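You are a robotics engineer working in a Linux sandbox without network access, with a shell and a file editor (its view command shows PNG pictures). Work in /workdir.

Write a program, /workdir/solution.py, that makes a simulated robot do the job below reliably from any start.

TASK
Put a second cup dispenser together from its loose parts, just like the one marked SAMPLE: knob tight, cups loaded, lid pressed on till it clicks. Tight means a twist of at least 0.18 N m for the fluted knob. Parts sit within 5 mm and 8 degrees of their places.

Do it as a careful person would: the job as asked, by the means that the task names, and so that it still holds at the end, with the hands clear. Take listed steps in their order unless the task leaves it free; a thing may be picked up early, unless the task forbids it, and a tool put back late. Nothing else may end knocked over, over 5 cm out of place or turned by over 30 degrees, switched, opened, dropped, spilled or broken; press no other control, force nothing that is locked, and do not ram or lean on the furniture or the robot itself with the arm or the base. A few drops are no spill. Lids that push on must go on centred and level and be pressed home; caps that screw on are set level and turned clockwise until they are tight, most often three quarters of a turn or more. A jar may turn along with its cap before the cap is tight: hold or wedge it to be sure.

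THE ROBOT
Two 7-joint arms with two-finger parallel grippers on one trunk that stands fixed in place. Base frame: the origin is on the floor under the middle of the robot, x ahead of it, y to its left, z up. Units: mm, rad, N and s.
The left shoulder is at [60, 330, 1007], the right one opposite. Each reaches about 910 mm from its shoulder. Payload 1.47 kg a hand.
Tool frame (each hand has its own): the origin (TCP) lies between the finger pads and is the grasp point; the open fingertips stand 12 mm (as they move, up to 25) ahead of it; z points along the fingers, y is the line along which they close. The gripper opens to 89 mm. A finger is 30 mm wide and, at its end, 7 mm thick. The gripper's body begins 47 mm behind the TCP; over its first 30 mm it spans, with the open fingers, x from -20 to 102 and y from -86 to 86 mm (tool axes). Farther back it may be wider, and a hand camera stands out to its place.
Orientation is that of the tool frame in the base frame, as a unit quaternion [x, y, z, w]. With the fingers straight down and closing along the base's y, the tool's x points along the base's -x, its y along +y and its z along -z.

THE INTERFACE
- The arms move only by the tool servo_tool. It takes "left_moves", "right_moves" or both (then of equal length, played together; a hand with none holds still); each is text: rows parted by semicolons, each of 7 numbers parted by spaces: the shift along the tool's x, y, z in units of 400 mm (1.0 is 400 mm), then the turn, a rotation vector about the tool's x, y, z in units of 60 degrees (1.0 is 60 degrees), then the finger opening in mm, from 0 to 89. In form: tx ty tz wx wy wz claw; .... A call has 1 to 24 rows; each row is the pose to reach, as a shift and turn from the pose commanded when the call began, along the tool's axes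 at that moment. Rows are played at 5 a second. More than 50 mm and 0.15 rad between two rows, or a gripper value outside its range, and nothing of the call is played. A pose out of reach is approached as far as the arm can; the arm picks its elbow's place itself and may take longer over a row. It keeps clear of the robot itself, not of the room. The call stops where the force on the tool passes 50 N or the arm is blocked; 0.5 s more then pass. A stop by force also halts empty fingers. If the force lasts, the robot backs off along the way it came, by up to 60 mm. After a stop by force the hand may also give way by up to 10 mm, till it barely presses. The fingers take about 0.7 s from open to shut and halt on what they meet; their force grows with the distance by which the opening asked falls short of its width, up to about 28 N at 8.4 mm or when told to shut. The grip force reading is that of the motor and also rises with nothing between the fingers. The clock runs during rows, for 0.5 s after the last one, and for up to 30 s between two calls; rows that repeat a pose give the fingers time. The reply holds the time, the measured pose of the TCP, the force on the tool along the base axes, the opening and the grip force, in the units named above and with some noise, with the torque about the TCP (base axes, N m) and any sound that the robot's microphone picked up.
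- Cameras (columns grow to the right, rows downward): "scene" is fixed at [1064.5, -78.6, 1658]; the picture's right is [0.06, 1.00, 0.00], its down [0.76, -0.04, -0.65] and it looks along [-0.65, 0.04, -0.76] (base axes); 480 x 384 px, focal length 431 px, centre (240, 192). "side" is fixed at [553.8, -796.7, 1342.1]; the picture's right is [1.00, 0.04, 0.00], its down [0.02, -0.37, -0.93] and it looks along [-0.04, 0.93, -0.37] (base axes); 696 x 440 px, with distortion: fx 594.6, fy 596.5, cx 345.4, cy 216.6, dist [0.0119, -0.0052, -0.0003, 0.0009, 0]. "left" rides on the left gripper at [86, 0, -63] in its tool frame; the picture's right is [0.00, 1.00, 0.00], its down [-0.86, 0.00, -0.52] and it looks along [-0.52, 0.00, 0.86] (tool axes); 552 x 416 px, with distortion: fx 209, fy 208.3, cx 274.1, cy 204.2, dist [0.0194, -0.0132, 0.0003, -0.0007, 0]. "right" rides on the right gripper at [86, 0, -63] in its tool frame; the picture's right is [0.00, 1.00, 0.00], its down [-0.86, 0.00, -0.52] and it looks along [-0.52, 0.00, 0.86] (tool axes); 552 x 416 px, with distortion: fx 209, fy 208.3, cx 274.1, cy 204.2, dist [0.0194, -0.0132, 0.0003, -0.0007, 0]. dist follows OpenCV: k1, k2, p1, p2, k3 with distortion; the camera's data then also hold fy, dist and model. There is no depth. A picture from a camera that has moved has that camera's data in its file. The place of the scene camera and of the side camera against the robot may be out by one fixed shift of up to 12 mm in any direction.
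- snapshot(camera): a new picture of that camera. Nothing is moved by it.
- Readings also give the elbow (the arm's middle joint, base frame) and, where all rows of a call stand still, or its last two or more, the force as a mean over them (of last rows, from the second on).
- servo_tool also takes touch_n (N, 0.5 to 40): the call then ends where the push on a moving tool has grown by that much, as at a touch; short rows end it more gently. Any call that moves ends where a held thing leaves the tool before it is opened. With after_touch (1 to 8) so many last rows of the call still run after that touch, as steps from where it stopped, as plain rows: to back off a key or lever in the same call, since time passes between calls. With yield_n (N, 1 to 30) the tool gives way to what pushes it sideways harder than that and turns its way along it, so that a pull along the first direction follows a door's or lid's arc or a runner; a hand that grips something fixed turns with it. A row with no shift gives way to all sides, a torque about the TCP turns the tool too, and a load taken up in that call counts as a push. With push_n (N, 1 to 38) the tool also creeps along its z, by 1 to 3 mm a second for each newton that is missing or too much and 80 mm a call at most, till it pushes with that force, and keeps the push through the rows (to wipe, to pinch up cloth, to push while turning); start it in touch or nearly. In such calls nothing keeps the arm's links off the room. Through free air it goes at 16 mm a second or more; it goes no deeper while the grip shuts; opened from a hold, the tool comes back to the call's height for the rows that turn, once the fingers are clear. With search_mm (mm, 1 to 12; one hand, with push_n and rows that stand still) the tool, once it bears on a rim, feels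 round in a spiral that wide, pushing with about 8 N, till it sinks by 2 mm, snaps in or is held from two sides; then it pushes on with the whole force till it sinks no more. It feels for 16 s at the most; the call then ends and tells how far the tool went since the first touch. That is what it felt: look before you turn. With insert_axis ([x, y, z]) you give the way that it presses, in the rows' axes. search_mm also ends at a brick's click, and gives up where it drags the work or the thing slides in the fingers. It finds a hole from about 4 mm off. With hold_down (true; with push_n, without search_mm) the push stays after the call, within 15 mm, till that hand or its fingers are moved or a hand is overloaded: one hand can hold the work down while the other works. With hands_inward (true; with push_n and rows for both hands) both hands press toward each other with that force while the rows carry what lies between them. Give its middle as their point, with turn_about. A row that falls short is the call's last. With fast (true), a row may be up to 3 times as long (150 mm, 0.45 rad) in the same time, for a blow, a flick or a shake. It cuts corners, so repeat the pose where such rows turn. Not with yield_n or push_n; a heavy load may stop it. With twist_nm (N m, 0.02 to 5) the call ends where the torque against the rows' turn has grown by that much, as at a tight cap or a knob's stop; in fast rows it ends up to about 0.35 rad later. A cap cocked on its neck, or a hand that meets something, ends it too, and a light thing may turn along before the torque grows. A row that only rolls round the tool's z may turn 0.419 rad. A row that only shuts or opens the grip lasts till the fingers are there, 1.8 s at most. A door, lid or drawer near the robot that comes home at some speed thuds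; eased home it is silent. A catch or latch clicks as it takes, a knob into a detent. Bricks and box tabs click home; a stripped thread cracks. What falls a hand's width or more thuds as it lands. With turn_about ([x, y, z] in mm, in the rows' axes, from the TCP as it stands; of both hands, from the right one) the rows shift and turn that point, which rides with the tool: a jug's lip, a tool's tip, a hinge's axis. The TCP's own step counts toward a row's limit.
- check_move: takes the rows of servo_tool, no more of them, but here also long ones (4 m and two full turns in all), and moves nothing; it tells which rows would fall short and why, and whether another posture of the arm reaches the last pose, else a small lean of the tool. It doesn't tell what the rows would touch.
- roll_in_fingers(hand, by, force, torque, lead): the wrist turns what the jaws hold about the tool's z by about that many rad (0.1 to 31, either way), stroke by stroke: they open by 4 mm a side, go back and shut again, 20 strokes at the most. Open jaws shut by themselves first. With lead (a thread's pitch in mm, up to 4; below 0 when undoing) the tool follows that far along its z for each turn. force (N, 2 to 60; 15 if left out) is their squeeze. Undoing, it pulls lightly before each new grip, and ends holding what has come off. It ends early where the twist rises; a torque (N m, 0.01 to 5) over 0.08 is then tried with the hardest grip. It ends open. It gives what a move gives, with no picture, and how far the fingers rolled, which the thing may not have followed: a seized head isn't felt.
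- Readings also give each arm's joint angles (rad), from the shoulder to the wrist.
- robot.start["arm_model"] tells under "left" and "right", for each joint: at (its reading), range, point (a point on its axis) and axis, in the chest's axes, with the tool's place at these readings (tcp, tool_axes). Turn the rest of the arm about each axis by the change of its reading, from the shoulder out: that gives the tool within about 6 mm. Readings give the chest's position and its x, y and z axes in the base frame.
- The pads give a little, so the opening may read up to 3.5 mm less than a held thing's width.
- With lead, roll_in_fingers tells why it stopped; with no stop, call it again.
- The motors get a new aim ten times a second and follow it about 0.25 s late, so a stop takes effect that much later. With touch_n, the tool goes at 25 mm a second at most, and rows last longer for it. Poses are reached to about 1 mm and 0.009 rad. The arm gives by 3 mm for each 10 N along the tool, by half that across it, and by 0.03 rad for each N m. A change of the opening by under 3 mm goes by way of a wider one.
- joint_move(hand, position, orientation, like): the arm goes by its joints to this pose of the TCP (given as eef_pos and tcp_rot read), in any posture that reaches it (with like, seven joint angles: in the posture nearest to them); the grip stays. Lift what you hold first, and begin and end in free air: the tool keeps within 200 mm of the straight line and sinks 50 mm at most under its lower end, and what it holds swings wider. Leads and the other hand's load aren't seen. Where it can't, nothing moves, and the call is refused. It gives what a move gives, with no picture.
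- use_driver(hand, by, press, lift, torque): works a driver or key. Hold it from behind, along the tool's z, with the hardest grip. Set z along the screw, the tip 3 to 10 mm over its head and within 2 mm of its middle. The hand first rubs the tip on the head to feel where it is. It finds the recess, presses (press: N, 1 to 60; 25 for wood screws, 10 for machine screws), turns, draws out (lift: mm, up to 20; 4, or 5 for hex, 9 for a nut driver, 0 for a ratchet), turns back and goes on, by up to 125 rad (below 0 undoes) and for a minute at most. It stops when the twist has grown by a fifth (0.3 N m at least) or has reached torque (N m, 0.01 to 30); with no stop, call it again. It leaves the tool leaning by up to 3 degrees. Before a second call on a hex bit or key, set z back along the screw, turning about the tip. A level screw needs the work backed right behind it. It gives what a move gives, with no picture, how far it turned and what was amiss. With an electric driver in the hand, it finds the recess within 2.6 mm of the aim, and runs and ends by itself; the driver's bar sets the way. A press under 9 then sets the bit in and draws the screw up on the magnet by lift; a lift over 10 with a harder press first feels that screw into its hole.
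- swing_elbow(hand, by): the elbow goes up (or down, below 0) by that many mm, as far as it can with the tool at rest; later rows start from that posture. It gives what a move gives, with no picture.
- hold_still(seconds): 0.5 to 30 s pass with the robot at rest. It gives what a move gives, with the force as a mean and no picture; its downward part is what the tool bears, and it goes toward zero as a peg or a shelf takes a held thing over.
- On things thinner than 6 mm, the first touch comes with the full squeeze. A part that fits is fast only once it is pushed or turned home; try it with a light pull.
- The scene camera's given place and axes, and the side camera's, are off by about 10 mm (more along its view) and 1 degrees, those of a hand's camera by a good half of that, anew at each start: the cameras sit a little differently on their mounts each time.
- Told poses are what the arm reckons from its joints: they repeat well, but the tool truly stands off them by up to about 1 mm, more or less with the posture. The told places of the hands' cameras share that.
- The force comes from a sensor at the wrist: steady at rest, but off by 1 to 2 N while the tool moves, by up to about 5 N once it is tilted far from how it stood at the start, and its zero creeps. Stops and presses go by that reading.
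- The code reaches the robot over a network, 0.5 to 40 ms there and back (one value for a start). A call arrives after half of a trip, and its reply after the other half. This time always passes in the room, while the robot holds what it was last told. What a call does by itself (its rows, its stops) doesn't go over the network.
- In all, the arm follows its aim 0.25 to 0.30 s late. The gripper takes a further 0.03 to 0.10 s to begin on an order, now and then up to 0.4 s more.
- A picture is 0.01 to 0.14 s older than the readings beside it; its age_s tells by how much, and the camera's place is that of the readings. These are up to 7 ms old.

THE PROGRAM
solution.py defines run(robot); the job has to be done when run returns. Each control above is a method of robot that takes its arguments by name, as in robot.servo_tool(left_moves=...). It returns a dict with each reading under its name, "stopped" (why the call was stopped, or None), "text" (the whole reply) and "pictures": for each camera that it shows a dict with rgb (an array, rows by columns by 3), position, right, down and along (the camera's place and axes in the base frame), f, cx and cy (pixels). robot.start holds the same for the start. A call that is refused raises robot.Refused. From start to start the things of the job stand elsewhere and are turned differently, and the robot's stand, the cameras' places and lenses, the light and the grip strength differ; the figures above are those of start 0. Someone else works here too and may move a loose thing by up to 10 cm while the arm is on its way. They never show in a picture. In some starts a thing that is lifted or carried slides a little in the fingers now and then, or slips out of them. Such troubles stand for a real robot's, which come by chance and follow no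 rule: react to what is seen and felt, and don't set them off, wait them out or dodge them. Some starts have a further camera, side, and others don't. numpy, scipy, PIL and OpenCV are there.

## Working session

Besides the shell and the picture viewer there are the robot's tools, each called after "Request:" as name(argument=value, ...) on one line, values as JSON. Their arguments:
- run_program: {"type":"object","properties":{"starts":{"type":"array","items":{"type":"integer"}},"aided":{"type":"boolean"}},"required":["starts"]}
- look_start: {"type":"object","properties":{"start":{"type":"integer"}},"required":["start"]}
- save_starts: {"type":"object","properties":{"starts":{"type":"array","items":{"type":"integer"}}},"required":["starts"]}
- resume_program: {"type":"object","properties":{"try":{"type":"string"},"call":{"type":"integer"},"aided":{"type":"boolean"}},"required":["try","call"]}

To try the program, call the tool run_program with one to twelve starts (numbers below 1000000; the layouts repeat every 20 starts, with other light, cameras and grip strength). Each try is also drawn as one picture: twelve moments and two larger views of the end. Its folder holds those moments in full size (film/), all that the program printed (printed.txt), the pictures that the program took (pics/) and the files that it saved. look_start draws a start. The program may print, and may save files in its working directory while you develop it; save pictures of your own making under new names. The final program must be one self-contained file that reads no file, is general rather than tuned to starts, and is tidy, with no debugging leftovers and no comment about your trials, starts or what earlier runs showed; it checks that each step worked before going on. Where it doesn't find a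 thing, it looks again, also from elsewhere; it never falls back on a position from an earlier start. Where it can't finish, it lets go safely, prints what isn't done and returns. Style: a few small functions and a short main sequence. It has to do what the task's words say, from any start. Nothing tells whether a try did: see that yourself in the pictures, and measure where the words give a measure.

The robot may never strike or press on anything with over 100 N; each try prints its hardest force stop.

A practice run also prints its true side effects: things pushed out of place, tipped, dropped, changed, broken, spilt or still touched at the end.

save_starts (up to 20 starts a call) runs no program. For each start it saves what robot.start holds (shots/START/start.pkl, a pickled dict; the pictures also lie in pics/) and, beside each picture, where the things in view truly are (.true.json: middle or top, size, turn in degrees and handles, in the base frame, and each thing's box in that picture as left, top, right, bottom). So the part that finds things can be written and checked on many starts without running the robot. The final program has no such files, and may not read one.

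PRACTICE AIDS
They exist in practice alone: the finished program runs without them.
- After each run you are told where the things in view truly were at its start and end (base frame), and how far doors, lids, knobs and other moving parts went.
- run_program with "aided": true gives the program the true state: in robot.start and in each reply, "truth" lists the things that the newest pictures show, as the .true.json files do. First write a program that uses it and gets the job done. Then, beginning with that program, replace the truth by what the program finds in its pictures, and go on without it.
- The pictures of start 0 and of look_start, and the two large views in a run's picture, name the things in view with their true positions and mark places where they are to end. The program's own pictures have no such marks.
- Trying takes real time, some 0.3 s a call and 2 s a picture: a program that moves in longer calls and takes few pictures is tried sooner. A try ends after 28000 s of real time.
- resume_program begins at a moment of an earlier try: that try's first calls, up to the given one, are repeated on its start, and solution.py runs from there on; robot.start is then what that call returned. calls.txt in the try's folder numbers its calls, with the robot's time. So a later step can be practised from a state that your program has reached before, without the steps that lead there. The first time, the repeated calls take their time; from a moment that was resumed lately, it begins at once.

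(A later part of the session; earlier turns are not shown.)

View /workdir/runs/018_start62/film.png

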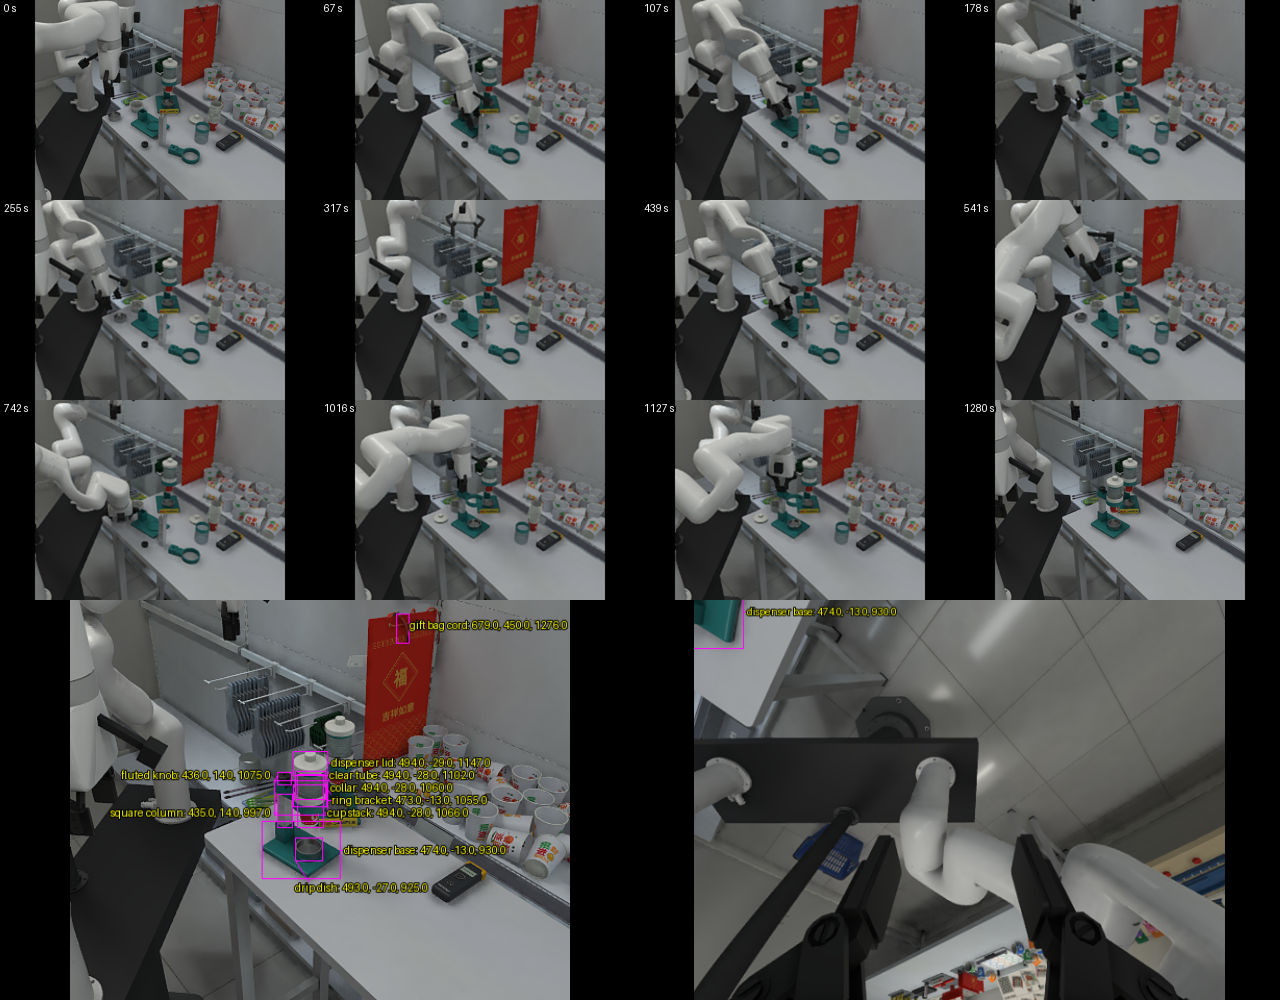

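```bash
cd /workdir && grep -n -A22 "TAKE \['tube'\]" runs/018_start70/dev.txt | cut -c1-260; echo; grep -v ' t=' runs/018_start75/dev.txt | grep -v route | cut -c1-200
```

```text
332:252 1117 TAKE ['tube'] right [675.  33. 971.  45.  30.] [ 479.  -28. 1135.   44.   30.] gap 22.6 cost 3
333-252 1117 route right [[481.0, -25.0, 1136.0, 30.0, 20.0], [675.0, 33.0, 1136.0, 45.0, 30.0], [675.0, 33.0, 1031.0, 45.0, 30.0]] gap 34.0 23.0
334-253 1122       r t=480.0 n=11 [ 675.3   32.8 1029.8   44.8   30.2] F [0.0, 0.0, 1.1] Tz 0.02 w 81.6   
335-254 1124 confirm tube 1 like 0.55 moved [-1.1  0.7 -0. ] err [-0.5  0.6]
336-255 1126       r t=481.3 n=3 [ 673.3   34.2 1009.1   44.8   30.2] F [0.0, -0.2, 1.2] Tz 0.04 w 81.6   
337-256 1127 confirm tube 1 like 0.54 moved [ 0.1 -0.4  0. ] err [-0.4  0.2]
338-257 1129       r t=482.5 n=2 [ 674.    33.4 1009.2   45.4   29.7] F [-0.2, 0.0, 1.0] Tz 0.02 w 81.6   
339-258 1131       r t=484.8 n=9 [674.3  33.4 970.5  44.9  29.7] F [-0.2, -0.2, 1.1] Tz 0.03 w 81.6 {'touch_n': 6}  
340-259 1134       r t=486.4 n=1 [674.3  33.3 970.6  44.8  30.2] F [-0.2, -0.3, 1.3] Tz 0.03 w 58.4   
341-260 1136       r t=487.8 n=4 [ 673.5   33.9 1030.3   44.8   30.2] F [-0.3, 0.0, 0.9] Tz 0.02 w 58.4   
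342-260 1137 route right [[612.0, -2.0, 1240.0, 45.0, 30.0], [447.0, -59.0, 1240.0, 44.0, 30.0], [447.0, -59.0, 1186.0, 44.0, 30.0]] gap 50.0 12.0
343-261 1141       r t=490.2 n=14 [ 584.8  -15.2 1234.6   44.3   29.7] F [1.6, -1.6, -1.5] Tz 0.14 w 0.0  stopped in row 9 (right hand): the held thing left the tool; the commanded pose is now the thud
344-261 1141 SETBACK the tube slipped out of the fingers
345-262 1142       r t=491.3 n=1 [ 581.6  -12.5 1242.6   44.8   30.6] F [-0.1, -0.1, 1.1] Tz 0.03 w 14.1   
346-262 1142 route right [[582.0, -12.0, 1243.0, 45.0, 31.0], [250.0, -400.0, 1270.0, 0.0, 0.0], [250.0, -400.0, 1270.0, 0.0, 0.0]] gap 141.0 136.0
347-263 1146       r t=494.9 n=14 [ 249.4 -399.4 1271.    -0.    -0.1] F [-0.2, -0.3, -0.2] Tz 0.0 w 14.1   
348-263 1146 route left [[250.0, 400.0, 1270.0, -0.0, -0.0], [450.0, 130.0, 1250.0, -90.0, 30.0], [450.0, 130.0, 1250.0, -90.0, 30.0]] gap 75.0 75.0
349-264 1150       l t=498.8 n=16 [ 450.1  129.6 1249.3  -89.9   30. ] F [0.3, -0.4, -0.5] Tz 0.0 w 88.8   
350-265 1152 route left [[450.0, 130.0, 1249.0, -90.0, 30.0], [480.0, 90.0, 1250.0, -0.0, 30.0], [480.0, 90.0, 1250.0, -0.0, 30.0]] gap 74.0 74.0
351-266 1156       l t=502.4 n=15 [ 479.8   90.6 1251.4   -0.2   30. ] F [0.5, -0.1, -0.4] Tz 0.01 w 88.8   
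352-267 1159 route left [[480.0, 91.0, 1251.0, -0.0, 30.0], [250.0, 400.0, 1270.0, -0.0, 0.0], [250.0, 400.0, 1270.0, -0.0, 0.0]] gap 87.0 82.0
353-268 1162       l t=505.4 n=11 [ 248.8  399.5 1269.7    0.1    0.3] F [0.5, -0.7, -0.1] Tz 0.0 w 88.8   
354-268 1162 route right [[249.0, -399.0, 1271.0, -0.0, -0.0], [450.0, -130.0, 1250.0, 90.0, 30.0], [450.0, -130.0, 1250.0, 90.0, 30.0]] gap 187.0 174.0

 10  229 survey base:[ 0.1 -1.  -0. ]0.3 sample:[1.8 0.2 0. ]-0.0 knob:[ 0.4 -0.5 -0. ] tube:[ 0.8 -0.8  0. ] bracket:[ 0.7 -0.6 -0. ]0.3 cups:[ 0.1  0.7 -0. ] lid:[-0.4 -1.  -0. ] column:[-0.1 -0.4 -
 10  235 TAKE ['dish'] left [452. 197. 931. -15.  10.] [524. -10. 947. -30.  10.] gap 16.1 cost 16
 12  263 confirm dish 1 like 0.26 moved [ 0.4  0.1 -0. ] err [ 0.4 -0.2]
 12  263 confirm dish 1 like 0.26 moved [ 0.4  0.1 -0. ] err [ 0.4 -0.2]
 14  266 confirm dish 1 like 0.33 moved [-0.4 -0.   0. ] err [ 0.  -0.3]
 20  280 look, held dish true-est [-0.7  0.4 -0.6]
 20  283 grip dish [ 0.  -0.1 -0.1 -0. ] 102 [-0.2 -0.1  0.2 -0.4] 104 
 20  286 confirm base 1 like 0.34 moved [ 0.3  0.7 -0.5] err [ 0.4 -0.3]
 22  291 look, held dish true-est [ 0.   0.5 -0.8]
 22  295 grip dish [ 0.1  0.  -0.1 -0. ] 117 [-0.1  0.   0.2 -0.6] 118 
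 22  295 target dish [526.4 -10.3 916. ] -0.2 base [526.4 -10.3 900. ] -0.2
 24  300 inserted dish -0.3
 27  306 confirm base 2 like 0.33 moved [ 0.3 -0.8  1.2] err [ 0.7 -1. ]
 27  306 done dish 0.46
 27  317 TAKE ['column'] right [ 524. -105. 1032.   -3.   10.] [ 595.  -11. 1048.   -0.   10.] gap 59.9 cost 8
 31  331 confirm column 1 like 0.54 moved [0.1 0.1 0. ] err [-0.  -0.3]
 33  335 confirm column 1 like 0.50 moved [ 0.2  0.5 -0.6] err [0.1 0.2]
 39  349 look, held column true-est [-1.1  0.8 -0. ]
 39  350 grip column [ 0.  -0.1 -0.4 -0. ] 145 [-0.1 -0.1 -0.4 -0.1] 145 
 39  350 confirm base 2 like 0.38 moved [ 0.4 -0.9  0.8] err [ 0.7 -1.2]
 41  356 look, held column true-est [-0.6  0.3 -1. ]
 41  358 grip column [ 0.2  0.  -0.1  0. ] 151 [ 0.3  0.  -0.1  0.1] 153 
 41  358 target column [598.6 -10.5 916. ] 0.5 base [526.7 -11.2 900. ] 0.5
 43  364 inserted column 42.0
 46  371 look, held column true-est [-0.  -0.4 -0.2]
 46  373 grip column [-0.2  0.   0.1 -0.1] 144 [ 0.1  0.  -0.4 -0.4] 148 
 46  373 confirm base 2 like 0.38 moved [ 0.7 -0.1 -0.2] err [ 1.5 -1.3]
 48  382 look, held column true-est [-0.1  0.7 -0.5]
 48  384 grip column [ 0.2 -0.  -0.1  0. ] 146 [ 0.2  0.  -0.1  0.1] 150 
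 48  384 target column [599.3 -10.6 916. ] 0.5 base [527.5 -11.3 900. ] 0.3
 52  425 inserted column 0.1
 55  431 confirm base 3 like 0.37 moved [  3.8 -11.6   2.3] err [0.3 0.3]
 55  431 done column 0.49
 55  437 TAKE ['bracket'] right [ 509. -186.  931.  110.   20.] [ 594.  -11. 1074.    0.   20.] gap 19.0 cost 28
 57  447 confirm bracket 1 like 0.57 moved [ 0.4  0.3 -0.1] err [ 0.3 -0.3]
 59  450 confirm bracket 1 like 0.56 moved [-0.1  0.1  0.2] err [ 0.2 -0.4]
 63  457 SETBACK the bracket slipped out of the fingers
 75  493 confirm base 3 like 0.42 moved [  3.8 -11.1   2.2] err [0.3 0.9]
 75  493 confirm knob 1 like 0.62 moved [ 0.1  0.2 -0. ] err [ 0.5 -0.3]
 75  494 confirm collar 1 like 0.26 moved [-0.   0.8 -0. ] err [0.7 1.1]
 75  494 confirm collar 1 like 0.26 moved [0.  1.2 0. ] err [0.8 1.4]
 75  495 confirm tube 1 like 0.50 moved [0.2 0.5 0. ] err [ 1.  -0.3]
 75  496 confirm cups 1 like 0.34 moved [ 0.5 -0.7  0. ] err [ 0.7 -0.1]
 75  496 confirm lid 1 like 0.46 moved [ 0.4  0.3 -0. ] err [-0.1 -0.7]
 75  502 survey base:[ 0.3  0.9 -0. ]-0.5 knob:[ 0.5 -0.3 -0. ] tube:[ 1.  -0.3  0. ] cups:[ 0.7 -0.1 -0. ] lid:[-0.1 -0.7 -0. ] collar:[0.7 1.1 0. ] dish:[-0.6  1.6 -0. ] column:[ 0.3 -0.3 -0. ]-0.5 
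 75  506 TAKE ['bracket'] right [ 513. -192.  930.  109.   10.] [ 600.  -19. 1073.    2.   10.] gap 19.0 cost 35
 77  520 confirm bracket 1 like 0.59 moved [0.1 0.  0.8] err [-0.2 -0.8]
 79  524 confirm bracket 1 like 0.57 moved [ 0.1 -0.3  0.2] err [ 0.  -0.6]
 85  545 look, held bracket true-est [-0.3 -0.2 -0.2]
 85  546 grip bracket [ 0.2  0.  -0.5  0. ] 104 [ 0.7 -0.  -1.   0.3] 108 
 85  547 confirm base 3 like 0.44 moved [ 0.1 -1.7  0.8] err [ 0.5 -0.8]
 87  553 look, held bracket true-est [-0.2 -0.2 -0.4]
 87  554 grip bracket [ 0.1  0.  -0.1  0. ] 97 [-0.3 -0.   0.1  0.1] 99 
 87  554 target bracket [ 531.5  -24.  1043. ] 3.2 base [531.5 -24.1 900. ] 3.3
 89  564 inserted bracket 0.6
 92  569 confirm base 4 like 0.34 moved [ 0.3  1.  -0.6] err [0.7 0.2]
 92  569 done bracket 0.31
 92  572 TAKE ['knob'] right [437.  71. 930.  45.  10.] [ 604.  -23. 1103.   93.   10.] gap 19.6 cost 34
 94  582 confirm knob 1 like 0.53 moved [ 0.3  0.1 -0. ] err [ 0.9 -0.2]
 96  586 confirm knob 1 like 0.51 moved [0.1 0.1 0. ] err [ 0.9 -0.1]
102  601 look, held knob true-est [ 0.  -1.2 -0. ]
102  602 grip knob [-0.3 -0.  -0.1 -0. ] 43 [-1.5 -0.1  1.2  0.1] 45 
102  602 confirm base 4 like 0.42 moved [ 0.1  1.  -0.4] err [0.5 0.2]
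104  609 look, held knob true-est [-0.1  0.1 -0.4]
104  609 grip knob [-0. -0. -0. -0.] 37 [-0.  -0.  -0.  -0.7] 40 
104  609 target knob [ 603.2  -19.5 1073. ] 2.9 base [531.5 -23.1 900. ] 2.8
106  615 inserted knob -0.2
217  984 tight 0.33
220  989 confirm base 5 like 0.40 moved [-0.5  0.4 -0.3] err [0.  0.5]
220  989 done knob 0.42
220  991 TAKE ['collar'] right [545. 111. 941.  45.  10.] [ 529.  -23. 1083.   18.   10.] gap 17.5 cost 12
222  998 confirm collar 1 like 0.37 moved [-0.1 -0.8  0. ] err [0.6 0.3]
224 1001 confirm collar 1 like 0.30 moved [ 0.2  0.3 -0. ] err [0.8 0.6]
230 1017 look, held collar true-est [-1.2 -0.4 -0.9]
230 1018 grip collar [-0.3  0.1  1.   0. ] 206 [-2.2  0.   2.1 -0. ] 248 
230 1019 confirm base 5 like 0.41 moved [ 0.3 -0.2 -0.1] err [0.3 0.4]
232 1026 look, held collar true-est [-1.   0.3  0.7]
232 1028 grip collar [-0.7 -0.1  0.4  0. ] 231 [-1.3 -0.1  0.6  0.6] 241 
232 1028 target collar [ 531.3  -22.8 1042. ] 2.3 base [531.4 -22.9 900. ] 2.4
234 1037 inserted collar -0.3
237 1042 confirm base 6 like 0.33 moved [-0.4 -0.1 -0.2] err [-0.1  0.3]
237 1042 done collar 0.32
237 1044 TAKE ['tube'] right [ 631. -138.  971.   30.   30.] [ 526.  -26. 1135.   32.   30.] gap 29.1 cost 1
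239 1052 confirm tube 1 like 0.46 moved [-1.4  0.   0. ] err [-0.3 -0.3]
241 1055 confirm tube 1 like 0.48 moved [0.2 0.  0. ] err [-0.1 -0.3]
247 1072 look, held tube true-est [ 0.3  0.6 -0.6]
247 1073 grip tube [-0.3 -0.2  0.2  0.1] 176 [-0.4 -0.2  0.3  0.2] 176 
247 1074 confirm base 6 like 0.32 moved [-0.2  0.2 -0.1] err [0.1 0.5]
249 1081 look, held tube true-est [0.4 0.  0. ]
249 1083 grip tube [-0.1 -0.   0.2  0. ] 170 [-0.  -0.   0.3  0.8] 173 
249 1083 target tube [ 531.1  -22.5 1064. ] 2.3 base [531.1 -22.7 900. ] 2.3
251 1091 inserted tube 0.5
254 1097 confirm base 7 like 0.39 moved [-0.6 -0.4  0. ] err [-0.5  0.1]
254 1097 done tube 0.43
254 1098 TAKE ['cups'] right [ 412. -110. 1039.   30.   30.] [ 525.  -27. 1182.   32.   30.] gap 28.5 cost 3
256 1104 confirm cups 1 like 0.46 moved [-0.7  0.2  0. ] err [-0.   0.1]
258 1107 confirm cups 1 like 0.40 moved [ 0.  -0.1  0. ] err [ 0. -0.]
264 1124 look, held cups true-est [-0.6 -0.  -2.7]
264 1125 grip cups [-1.   0.1 -0.7  0.1] 129 [-2.   0.  -0.2  1. ] 163 
264 1126 confirm base 7 like 0.37 moved [-0.2 -0.7  0.2] err [-0.  -0.1]
266 1132 look, held cups true-est [ 0.3  0.  -2.4]
266 1133 grip cups [-0.8 -0.1  0.2  0.1] 125 [-0.8 -0.   0.3  1.1] 143 
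266 1133 target cups [ 531.   -23.4 1043. ] 2.5 base [531.  -23.4 900. ] 2.5
269 1148 inserted cups -12.3
272 1154 confirm base 8 like 0.33 moved [-0.6 -0.3  0.3] err [-0.6 -0.4]
272 1154 done cups 0.43
272 1155 TAKE ['lid'] right [ 739. -108.  942.   15.   10.] [ 528.  -25. 1177.   33.   10.] gap 19.1 cost 13
274 1162 confirm lid 1 like 0.51 moved [ 0.6 -0.  -0. ] err [ 0.5 -0.8]
276 1165 confirm lid 1 like 0.47 moved [0.1 0.4 0. ] err [ 0.6 -0.4]
282 1179 look, held lid true-est [-0.7  0.1 -6.1]
282 1180 grip lid [-0.2 -0.1 -0.3 -0. ] 16 [-0.5 -0.1  5.7  0.2] 100 SLID
282 1181 confirm base 8 like 0.35 moved [-0.1  0.4  0. ] err [-0.1  0.2]
284 1186 look, held lid true-est [-0.9  0.1 -0.7]
284 1187 grip lid [ 0.1  0.  -0.1 -0. ] 99 [ 0.1  0.   0.  -0.1] 98 
284 1187 target lid [ 531.3  -23.  1135. ] 2.6 base [530.9 -23.  900. ] 2.6
286 1194 inserted lid -1.6
290 1207 confirm base 9 like 0.33 moved [-0.2 -0.1 -0.1] err [-0.3  0.2]
290 1207 done lid 0.47
```

View /workdir/runs/018_start70/film.png

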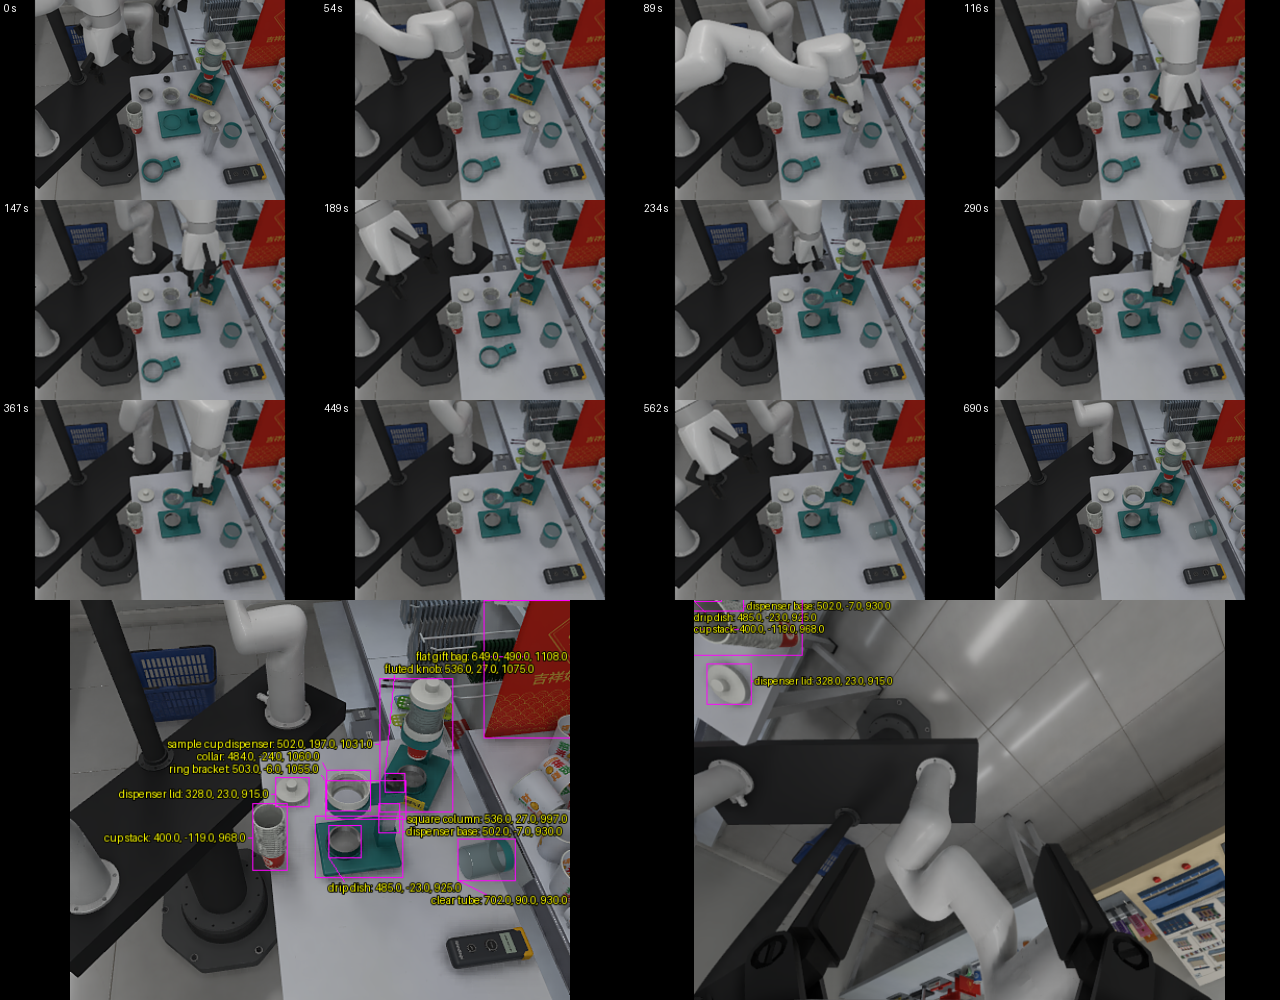

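```bash
cd /workdir && awk '$1>=38 && $1<=55' runs/018_start75/dev.txt | cut -c1-260; echo; for r in runs/01[578]_start*; do grep -H -B4 'SETBACK the .* slipped' $r/dev.txt | grep -v route | grep -v confirm | cut -c6-230 | tail -4; done
```

```text
 38  347       r t=96.0 n=5 [ 551.   -10.9 1130.3   -0.5   10. ] F [-0.1, 0.2, -2.2] Tz 0.0 w 22.0   
 39  349 look, held column true-est [-1.1  0.8 -0. ]
 39  350 grip column [ 0.  -0.1 -0.4 -0. ] 145 [-0.1 -0.1 -0.4 -0.1] 145 
 39  350 confirm base 2 like 0.38 moved [ 0.4 -0.9  0.8] err [ 0.7 -1.2]
 40  354       r t=99.0 n=4 [ 596.2  -10.4 1104.9    0.6    9.8] F [-0.4, -0.1, -1.6] Tz 0.0 w 22.0   
 41  356 look, held column true-est [-0.6  0.3 -1. ]
 41  358 grip column [ 0.2  0.  -0.1  0. ] 151 [ 0.3  0.  -0.1  0.1] 153 
 41  358 target column [598.6 -10.5 916. ] 0.5 base [526.7 -11.2 900. ] 0.5
 42  362       r t=101.3 n=2 [ 596.4  -10.5 1098.     0.6    9.8] F [-0.6, -0.1, -1.9] Tz 0.0 w 22.0   
 43  364       r t=102.9 n=17 [ 596.1  -10.5 1089.7    0.4    9.9] F [0.3, 0.6, -1.8] Tz -0.08 w 22.0 {'touch_n': 6} stopped in row 5 (right hand): the force on the tool changed by as much as was asked; the  
 43  364 inserted column 42.0
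 44  366       r t=103.9 n=2 [ 595.7   -9.9 1108.3    0.7    9.6] F [-0.6, 0.2, -1.7] Tz -0.01 w 22.0   
 44  366 route right [[542.0, -42.0, 1213.0, 1.0, 10.0], [502.0, -43.0, 1213.0, 1.0, 10.0], [551.0, -11.0, 1130.0, 1.0, 10.0]] gap 103.0 -3.0
 45  370       r t=106.6 n=10 [ 551.6  -11.4 1128.9    0.6    9.6] F [-0.4, 0.3, -1.8] Tz 0.0 w 22.0   
 46  371 look, held column true-est [-0.  -0.4 -0.2]
 46  373 grip column [-0.2  0.   0.1 -0.1] 144 [ 0.1  0.  -0.4 -0.4] 148 
 46  373 confirm base 2 like 0.38 moved [ 0.7 -0.1 -0.2] err [ 1.5 -1.3]
 47  380       r t=109.7 n=4 [ 596.6  -10.2 1105.3    0.6    9.9] F [-0.7, 0.4, -2.0] Tz -0.02 w 22.0   
 48  382 look, held column true-est [-0.1  0.7 -0.5]
 48  384 grip column [ 0.2 -0.  -0.1  0. ] 146 [ 0.2  0.  -0.1  0.1] 150 
 48  384 target column [599.3 -10.6 916. ] 0.5 base [527.5 -11.3 900. ] 0.3
 49  386       r t=111.9 n=2 [ 596.6  -11.  1098.1    0.6    9.9] F [0.0, 0.0, -1.7] Tz 0.0 w 22.0   
 50  389       r t=113.5 n=17 [ 595.9  -10.5 1089.3    0.6    9.9] F [-0.6, 0.7, -2.2] Tz -0.04 w 22.0 {'touch_n': 6} stopped in row 5 (right hand): the force on the tool changed by as much as was asked; the  
 51  423       r t=131.6 n=8 [ 600.9  -22.5 1048.5    3.1   10.8] F [-0.6, 6.2, 5.1] Tz -0.02 w 22.0 {'push_n': 8, 'search_mm': 4}  
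 52  425       r t=132.9 n=5 [ 600.9  -20.4 1047.8    3.    10.9] F [-0.9, 1.4, -0.5] Tz -0.03 w 22.0 {'touch_n': 6} stopped in row 4 (right hand): the force on the tool changed by as much as was asked; the  
 52  425 inserted column 0.1
 53  427       r t=133.9 n=1 [ 601.1  -21.1 1047.7    3.    10.9] F [-0.2, 0.1, 0.0] Tz 0.0 w 35.7   
 54  428       r t=135.4 n=5 [ 601.   -21.2 1116.9    3.    10.9] F [-0.7, 0.1, 0.0] Tz -0.01 w 35.7   
 55  431 confirm base 3 like 0.37 moved [  3.8 -11.6   2.3] err [0.3 0.3]
 55  431 done column 0.49
 55  437 TAKE ['bracket'] right [ 509. -186.  931.  110.   20.] [ 594.  -11. 1074.    0.   20.] gap 19.0 cost 28
 55  437 route right [[601.0, -21.0, 1131.0, 3.0, 11.0], [509.0, -186.0, 1131.0, 110.0, 20.0], [509.0, -186.0, 991.0, 110.0, 20.0]] gap 33.0 23.0

015_start49/dev.txt- 52  538       r t=134.2 n=14 [ 648.3  -23.7 1033.9   50.4   20. ] F [-0.4, 0.4, 0.5] Tz -0.02 w 46.4 {'touch_n': 6}  
015_start49/dev.txt- 53  540       r t=135.6 n=1 [ 648.3  -23.7 1034.2   50.3   20. ] F [-0.2, 0.5, 0.7] Tz -0.02 w 21.9   
015_start49/dev.txt- 54  542       r t=137.6 n=6 [ 648.   -23.7 1115.2   50.3   20. ] F [-0.4, 0.1, 0.5] Tz -0.02 w 0.0  stopped in row 6 (right hand): the held thing left the tool; the commanded pose is now the 
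015_start49/dev.txt: 54  542 SETBACK the column slipped out of the fingers
015_start51/dev.txt- 16  370       l t=57.5 n=6 [409.6 138.4 930.2 -45.4  10.1] F [0.3, 0.5, 0.2] Tz -0.03 w 81.9 {'touch_n': 6}  
015_start51/dev.txt- 17  373       l t=59.1 n=1 [409.7 138.5 930.2 -45.4  10.1] F [0.4, 0.6, 0.3] Tz -0.02 w 57.9   
015_start51/dev.txt- 18  376       l t=61.3 n=4 [409.3 139.2 990.7 -45.4  10.1] F [0.3, 0.2, 0.2] Tz -0.03 w 0.0  stopped in row 4 (left hand): the held thing left the tool; the commanded pose is now the  
015_start51/dev.txt: 18  376 SETBACK the dish slipped out of the fingers
015_start54/dev.txt- 50  528       l t=113.1 n=7 [ 306.9 -180.2  929.2  -99.7   10.2] F [-0.7, -0.5, 0.4] Tz 0.03 w 53.6 {'touch_n': 6}  
015_start54/dev.txt- 51  529       l t=114.2 n=1 [ 307.  -180.4  930.4  -99.7   10.1] F [-0.9, -0.8, 0.0] Tz 0.02 w 30.4   
015_start54/dev.txt- 52  531       l t=115.6 n=4 [ 307.  -180.9  990.   -99.7   10. ] F [-0.5, -0.6, 0.7] Tz 0.02 w 0.0   
015_start54/dev.txt: 52  531 SETBACK the bracket slipped out of the fingers
017_start53/dev.txt- 50  698       l t=132.6 n=15 [ 598.2 -139.1 1032.8  -56.    20. ] F [0.1, -0.1, 0.2] Tz 0.01 w 46.4 {'touch_n': 6}  
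017_start53/dev.txt- 51  700       l t=133.8 n=1 [ 598.2 -139.1 1032.9  -56.    20. ] F [-0.2, 0.3, 0.2] Tz 0.01 w 21.9   
017_start53/dev.txt- 52  703       l t=136.0 n=6 [ 598.6 -139.  1114.4  -56.    20. ] F [-0.2, 0.3, 0.0] Tz 0.0 w 0.0  stopped in row 6 (left hand): the held thing left the tool; the commanded pose is now the  
017_start53/dev.txt: 52  703 SETBACK the column slipped out of the fingers
017_start61/dev.txt-258 1436       r t=497.8 n=1 [ 710.7   18.6 1039.2   30.    30.2] F [1.0, -0.2, -0.5] Tz 0.05 w 49.7   
017_start61/dev.txt-259 1439       r t=499.2 n=4 [ 710.4   18.8 1099.4   30.    30.4] F [0.7, 0.2, -0.5] Tz 0.0 w 48.8   
017_start61/dev.txt-260 1441       r t=500.4 n=15 [ 710.6   15.  1105.    29.7   30.8] F [1.2, -1.2, 1.9] Tz 0.07 w 0.0  stopped in row 2 (right hand): the held thing left the tool; the commanded pose is now the 
017_start61/dev.txt:260 1441 SETBACK the cups slipped out of the fingers
018_start68/dev.txt- 16  299       r t=58.3 n=7 [379.1 -25.7 930.3   0.5  10.2] F [-0.1, -0.4, 0.1] Tz 0.01 w 82.0 {'touch_n': 6}  
018_start68/dev.txt- 17  301       r t=60.0 n=1 [379.1 -25.7 930.5   0.5  10.2] F [-0.1, -0.4, 0.2] Tz 0.01 w 59.2   
018_start68/dev.txt- 18  304       r t=61.8 n=4 [379.4 -25.8 990.8   0.3   9.9] F [0.0, -0.6, -0.2] Tz 0.01 w 0.0  stopped in row 4 (right hand): the held thing left the tool; the commanded pose is now the 
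018_start68/dev.txt: 18  304 SETBACK the dish slipped out of the fingers
018_start70/dev.txt-259 1134       r t=486.4 n=1 [674.3  33.3 970.6  44.8  30.2] F [-0.2, -0.3, 1.3] Tz 0.03 w 58.4   
018_start70/dev.txt-260 1136       r t=487.8 n=4 [ 673.5   33.9 1030.3   44.8   30.2] F [-0.3, 0.0, 0.9] Tz 0.02 w 58.4   
018_start70/dev.txt-261 1141       r t=490.2 n=14 [ 584.8  -15.2 1234.6   44.3   29.7] F [1.6, -1.6, -1.5] Tz 0.14 w 0.0  stopped in row 9 (right hand): the held thing left the tool; the commanded pose is now the thud
018_start70/dev.txt:261 1141 SETBACK the tube slipped out of the fingers
018_start72/dev.txt- 49  428       l t=124.8 n=15 [ 534.9 -115.5 1032.3  -29.9    9.7] F [0.1, 0.0, -0.1] Tz 0.0 w 45.6 {'touch_n': 6}  
018_start72/dev.txt- 50  429       l t=126.0 n=1 [ 534.9 -115.6 1032.5  -29.9    9.7] F [0.1, 0.1, 0.1] Tz 0.0 w 22.0   
018_start72/dev.txt- 51  432       l t=128.0 n=6 [ 535.2 -115.6 1113.2  -29.9    9.8] F [0.2, 0.0, -0.2] Tz 0.0 w 0.0  stopped in row 6 (left hand): the held thing left the tool; the commanded pose is now the  
018_start72/dev.txt: 51  432 SETBACK the column slipped out of the fingers
018_start75/dev.txt- 61  454       r t=148.8 n=7 [ 508.7 -186.4  931.2  110.3   20.1] F [-0.8, 0.0, 0.3] Tz -0.02 w 54.2 {'touch_n': 6}  
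018_start75/dev.txt- 62  455       r t=149.9 n=1 [ 508.8 -186.4  931.4  110.3   20.1] F [-0.7, -0.1, 0.0] Tz -0.02 w 30.8   
018_start75/dev.txt- 63  457       r t=151.3 n=4 [ 508.3 -186.6  992.2  110.3   20.1] F [-0.7, 0.0, 0.2] Tz -0.02 w 0.0   
018_start75/dev.txt: 63  457 SETBACK the bracket slipped out of the fingers
```

```bash
cd /workdir && cat my/stats.py | head -40; python my/stats.py 018 | tail -40; grep -h 'inserted' runs/01[578]_start*/dev.txt | awk '{print $4, $5}' | sort | awk '{a[$1]=a[$1]" "$2} END{for(k in a) print k, a[k]}'
```

```text
import sys,re,glob,collections
import numpy as np
S=collections.defaultdict(list)
for f in sorted(sum([glob.glob(f'runs/{r}*/dev.txt') for r in sys.argv[1:]],[])):
    L=open(f).read().split('\n'); s=f.split('start')[1].split('/')[0]
    for i,l in enumerate(L):
        m=re.search(r'confirm (\w+) (\d+) like (\S+) moved \[(.*?)\](?: err \[(.*)\])?',l)
        if m:
            ctx='post' if re.search(' done |does not show',L[i+1]) else 'aim' if ' grip ' in L[i-1] else 'hover' if re.search(r' t=',L[i-1]) and not re.search('confirm|survey',L[i+1]) else 'survey'
            e=np.hypot(*map(float,m[5].split())) if m[5] else 0
            S[ctx,m[1],m[2]].append((float(m[3]),s,round(e,1)))
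        m=re.search(r' done (\w+) (\S+)',l)
        if m: S['done',m[1],''].append((float(m[2]),s,0))
        m=re.search(r' inserted (\w+) (\S+)',l)
        if m: S['ins',m[1],''].append((float(m[2]),s,0))
for k in sorted(S):
    v=sorted(S[k]); print(k,len(v),'med',v[len(v)//2][0],'low',v[:4],'max',v[-1][0],'maxerr',max(x[2] for x in v if x[0]>=.25) if k[0] not in('done','ins') and v[-1][0]>=.25 else '')
('done', 'knob', '') 12 med 0.34 low [(0.26, '71', 0), (0.28, '70', 0), (0.3, '72', 0), (0.32, '66', 0)] max 0.42 maxerr 
('done', 'lid', '') 11 med 0.39 low [(0.31, '62', 0), (0.32, '68', 0), (0.32, '72', 0), (0.37, '71', 0)] max 0.53 maxerr 
('done', 'tube', '') 11 med 0.41 low [(0.33, '73', 0), (0.38, '72', 0), (0.39, '62', 0), (0.4, '67', 0)] max 0.47 maxerr 
('hover', 'bracket', '1') 30 med 0.53 low [(0.4, '62', np.float64(1.0)), (0.44, '62', np.float64(0.9)), (0.45, '72', np.float64(0.2)), (0.47, '67', np.float64(1.4))] max 0.6 maxerr 2.1
('hover', 'collar', '1') 22 med 0.37 low [(0.3, '75', np.float64(1.0)), (0.31, '66', np.float64(2.1)), (0.31, '70', np.float64(0.4)), (0.32, '70', np.float64(0.4))] max 0.42 maxerr 2.1
('hover', 'column', '1') 26 med 0.5 low [(0.4, '70', np.float64(0.5)), (0.42, '70', np.float64(0.4)), (0.43, '71', np.float64(0.6)), (0.43, '72', np.float64(0.2))] max 0.58 maxerr 1.1
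('hover', 'cups', '1') 24 med 0.41 low [(0.35, '65', np.float64(0.7)), (0.35, '68', np.float64(0.9)), (0.36, '69', np.float64(0.8)), (0.36, '74', np.float64(0.6))] max 0.5 maxerr 1.9
('hover', 'dish', '1') 39 med 0.48 low [(0.33, '75', np.float64(0.3)), (0.36, '70', np.float64(0.6)), (0.38, '68', np.float64(0.8)), (0.38, '72', np.float64(0.7))] max 0.6 maxerr 1.5
('hover', 'knob', '1') 24 med 0.5 low [(0.41, '66', np.float64(0.7)), (0.42, '69', np.float64(0.5)), (0.44, '65', np.float64(0.4)), (0.45, '68', np.float64(0.4))] max 0.53 maxerr 2.0
('hover', 'lid', '1') 38 med 0.52 low [(0.33, '66', np.float64(0.4)), (0.36, '73', np.float64(0.6)), (0.41, '65', np.float64(0.8)), (0.42, '70', np.float64(0.6))] max 0.74 maxerr 1.8
('hover', 'tube', '1') 24 med 0.55 low [(0.44, '73', np.float64(0.5)), (0.45, '73', np.float64(0.7)), (0.46, '75', np.float64(0.4)), (0.48, '75', np.float64(0.3))] max 0.59 maxerr 1.9
('ins', 'bracket', '') 12 med 1.1 low [(-1.8, '73', 0), (0.4, '71', 0), (0.6, '75', 0), (0.7, '74', 0)] max 3.1 maxerr 
('ins', 'collar', '') 12 med 0.0 low [(-0.8, '74', 0), (-0.6, '67', 0), (-0.3, '70', 0), (-0.3, '72', 0)] max 1.6 maxerr 
('ins', 'column', '') 15 med 0.7 low [(0.1, '67', 0), (0.1, '75', 0), (0.5, '73', 0), (0.6, '65', 0)] max 42.2 maxerr 
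('ins', 'cups', '') 11 med -12.2 low [(-12.9, '73', 0), (-12.6, '71', 0), (-12.6, '74', 0), (-12.5, '62', 0)] max -11.5 maxerr 
('ins', 'dish', '') 26 med 4.1 low [(-11.9, '62', 0), (-0.4, '67', 0), (-0.3, '75', 0), (0.3, '70', 0)] max 9.6 maxerr 
('ins', 'knob', '') 12 med -0.2 low [(-0.6, '74', 0), (-0.4, '65', 0), (-0.4, '69', 0), (-0.3, '70', 0)] max 0.3 maxerr 
('ins', 'lid', '') 11 med -1.4 low [(-1.7, '66', 0), (-1.7, '72', 0), (-1.6, '67', 0), (-1.6, '73', 0)] max -1.2 maxerr 
('ins', 'tube', '') 11 med 0.5 low [(-0.1, '67', 0), (0.2, '62', 0), (0.3, '68', 0), (0.3, '74', 0)] max 0.9 maxerr 
('post', 'base', '2') 12 med 0.35 low [(0.31, '65', np.float64(0.4)), (0.31, '72', np.float64(0.1)), (0.32, '68', np.float64(1.1)), (0.33, '69', np.float64(1.2))] max 0.38 maxerr 1.2
('post', 'base', '3') 12 med 0.41 low [(0.36, '65', np.float64(0.2)), (0.36, '71', np.float64(0.6)), (0.37, '75', np.float64(0.4)), (0.39, '67', np.float64(1.4))] max 0.47 maxerr 1.4
('post', 'base', '4') 12 med 0.4 low [(0.34, '75', np.float64(0.7)), (0.36, '68', np.float64(0.3)), (0.36, '70', np.float64(0.4)), (0.37, '67', np.float64(1.5))] max 0.49 maxerr 1.7
('post', 'base', '5') 12 med 0.4 low [(0.34, '69', np.float64(0.6)), (0.36, '73', np.float64(1.1)), (0.37, '68', np.float64(1.1)), (0.38, '71', np.float64(0.8))] max 0.43 maxerr 1.3
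('post', 'base', '6') 12 med 0.36 low [(0.32, '74', np.float64(1.5)), (0.33, '75', np.float64(0.3)), (0.34, '67', np.float64(0.6)), (0.34, '71', np.float64(0.8))] max 0.4 maxerr 1.6
('post', 'base', '7') 11 med 0.36 low [(0.31, '62', np.float64(0.9)), (0.31, '73', np.float64(1.2)), (0.35, '65', np.float64(1.0)), (0.35, '66', np.float64(0.8))] max 0.4 maxerr 1.8
('post', 'base', '8') 11 med 0.31 low [(0.27, '62', np.float64(0.9)), (0.29, '65', np.float64(1.4)), (0.29, '73', np.float64(2.0)), (0.31, '66', np.float64(1.0))] max 0.34 maxerr 3.5
('post', 'base', '9') 11 med 0.34 low [(0.32, '71', np.float64(1.1)), (0.32, '72', np.float64(1.3)), (0.33, '68', np.float64(1.8)), (0.33, '73', np.float64(1.3))] max 0.47 maxerr 2.1
('survey', 'base', '1') 30 med 0.24 low [(0.18, '62', np.float64(0.9)), (0.2, '62', np.float64(0.7)), (0.21, '62', np.float64(0.6)), (0.21, '62', np.float64(0.6))] max 0.46 maxerr 1.5
('survey', 'base', '2') 2 med 0.42 low [(0.41, '65', np.float64(0.6)), (0.42, '72', np.float64(0.7))] max 0.42 maxerr 0.7
('survey', 'base', '3') 3 med 0.4 low [(0.39, '68', np.float64(0.5)), (0.4, '70', np.float64(0.2)), (0.42, '75', np.float64(0.9))] max 0.42 maxerr 0.9
('survey', 'base', '6') 8 med 0.35 low [(0.34, '70', np.float64(0.5)), (0.35, '70', np.float64(0.6)), (0.35, '70', np.float64(0.7)), (0.35, '70', np.float64(0.8))] max 0.36 maxerr 1.0
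('survey', 'base', '8') 4 med 0.29 low [(0.27, '62', np.float64(0.9)), (0.29, '65', np.float64(1.5)), (0.29, '73', np.float64(2.0)), (0.34, '73', np.float64(0.6))] max 0.34 maxerr 2.0
('survey', 'bracket', '1') 15 med 0.5 low [(0.0, '68', np.float64(77.9)), (0.0, '68', np.float64(78.1)), (0.01, '68', np.float64(84.4)), (0.06, '68', np.float64(32.9))] max 0.54 maxerr 1.4
('survey', 'collar', '1') 32 med 0.26 low [(0.24, '70', np.float64(0.8)), (0.25, '62', np.float64(0.9)), (0.25, '62', np.float64(1.0)), (0.25, '62', np.float64(1.1))] max 0.29 maxerr 3.1
('survey', 'column', '1') 10 med 0.52 low [(0.49, '62', np.float64(0.7)), (0.49, '65', np.float64(0.6)), (0.49, '68', np.float64(0.5)), (0.5, '62', np.float64(0.9))] max 0.54 maxerr 1.0
('survey', 'cups', '1') 23 med 0.35 low [(0.28, '70', np.float64(0.6)), (0.29, '70', np.float64(1.0)), (0.31, '70', np.float64(1.0)), (0.32, '70', np.float64(0.6))] max 0.44 maxerr 1.5
('survey', 'dish', '1') 14 med 0.34 low [(0.05, '62', np.float64(33.5)), (0.22, '70', np.float64(0.6)), (0.23, '70', np.float64(0.6)), (0.26, '75', np.float64(0.4))] max 0.43 maxerr 3.4
('survey', 'knob', '1') 15 med 0.65 low [(0.25, '72', np.float64(0.6)), (0.25, '72', np.float64(0.7)), (0.55, '68', np.float64(0.5)), (0.57, '68', np.float64(0.3))] max 0.72 maxerr 0.9
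('survey', 'lid', '1') 29 med 0.47 low [(-0.02, '65', np.float64(60.4)), (0.01, '65', np.float64(61.7)), (0.03, '73', np.float64(79.8)), (0.05, '73', np.float64(88.6))] max 0.63 maxerr 1.7
('survey', 'tube', '1') 14 med 0.52 low [(0.44, '68', np.float64(0.7)), (0.46, '70', np.float64(0.6)), (0.48, '68', np.float64(0.5)), (0.5, '75', np.float64(1.0))] max 0.56 maxerr 2.3
column  -0.2 0.1 0.1 0.1 0.2 0.3 0.3 0.5 0.5 0.5 0.5 0.6 0.6 0.6 0.6 0.6 0.6 0.6 0.6 0.7 0.7 0.7 0.8 0.8 0.8 0.8 0.9 0.9 0.9 1.0 1.1 1.1 1.2 1.4 11.0 18.4 2.2 25.8 41.1 41.5 42.0 42.2 5.6
dish  -0.0 -0.0 -0.2 -0.3 -0.4 -11.9 0.0 0.0 0.1 0.2 0.2 0.2 0.2 0.3 0.3 0.3 0.3 0.3 0.3 0.3 0.3 0.4 0.4 0.5 0.5 0.6 0.6 0.8 0.9 0.9 1.0 1.1 1.2 1.4 1.8 2.7 4.1 4.3 4.6 4.9 5.0 5.1 6.2 6.7 7.0 7.0 8.4 9.5 9.6
cups  -11.3 -11.4 -11.4 -11.5 -11.5 -11.7 -11.8 -11.8 -11.8 -11.8 -11.8 -11.9 -11.9 -11.9 -11.9 -12.0 -12.0 -12.1 -12.1 -12.1 -12.1 -12.2 -12.3 -12.4 -12.5 -12.6 -12.6 -12.6 -12.6 -12.8 -12.8 -12.9
lid  -0.4 -0.9 -1.1 -1.2 -1.3 -1.3 -1.3 -1.3 -1.3 -1.3 -1.3 -1.3 -1.4 -1.4 -1.4 -1.4 -1.4 -1.6 -1.6 -1.6 -1.6 -1.6 -1.6 -1.7 -1.7 -1.7 -1.7 -1.7 -1.8 -1.9 -2.0 -2.1
tube  -0.1 -0.4 0.1 0.2 0.3 0.3 0.3 0.3 0.3 0.3 0.4 0.4 0.4 0.5 0.5 0.5 0.5 0.6 0.6 0.7 0.8 0.8 0.8 0.8 0.9 1.0 1.1 1.1 1.3 1.4 1.7 1.8
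knob  -0.0 -0.0 -0.0 -0.1 -0.1 -0.2 -0.2 -0.2 -0.2 -0.2 -0.3 -0.3 -0.3 -0.3 -0.3 -0.3 -0.3 -0.4 -0.4 -0.4 -0.4 -0.5 -0.6 -0.6 -0.7 -12.5 0.0 0.0 0.0 0.0 0.0 0.1 0.1 0.1 0.1 0.3 4.5 4.6 4.7 4.8 5.1 6.2 6.9
bracket  -1.8 0.2 0.2 0.4 0.4 0.4 0.4 0.5 0.6 0.6 0.6 0.6 0.6 0.7 0.7 0.7 0.7 0.8 0.8 0.8 0.9 0.9 1.0 1.1 1.1 1.1 1.1 1.1 1.2 1.6 2.0 2.3 2.4 2.9 3.1
collar  -0.0 -0.1 -0.1 -0.2 -0.2 -0.2 -0.2 -0.2 -0.3 -0.3 -0.3 -0.3 -0.4 -0.4 -0.4 -0.5 -0.6 -0.6 -0.7 -0.7 -0.8 0.0 0.0 0.1 0.2 0.2 0.3 0.4 0.4 0.5 0.5 0.6 1.6
```

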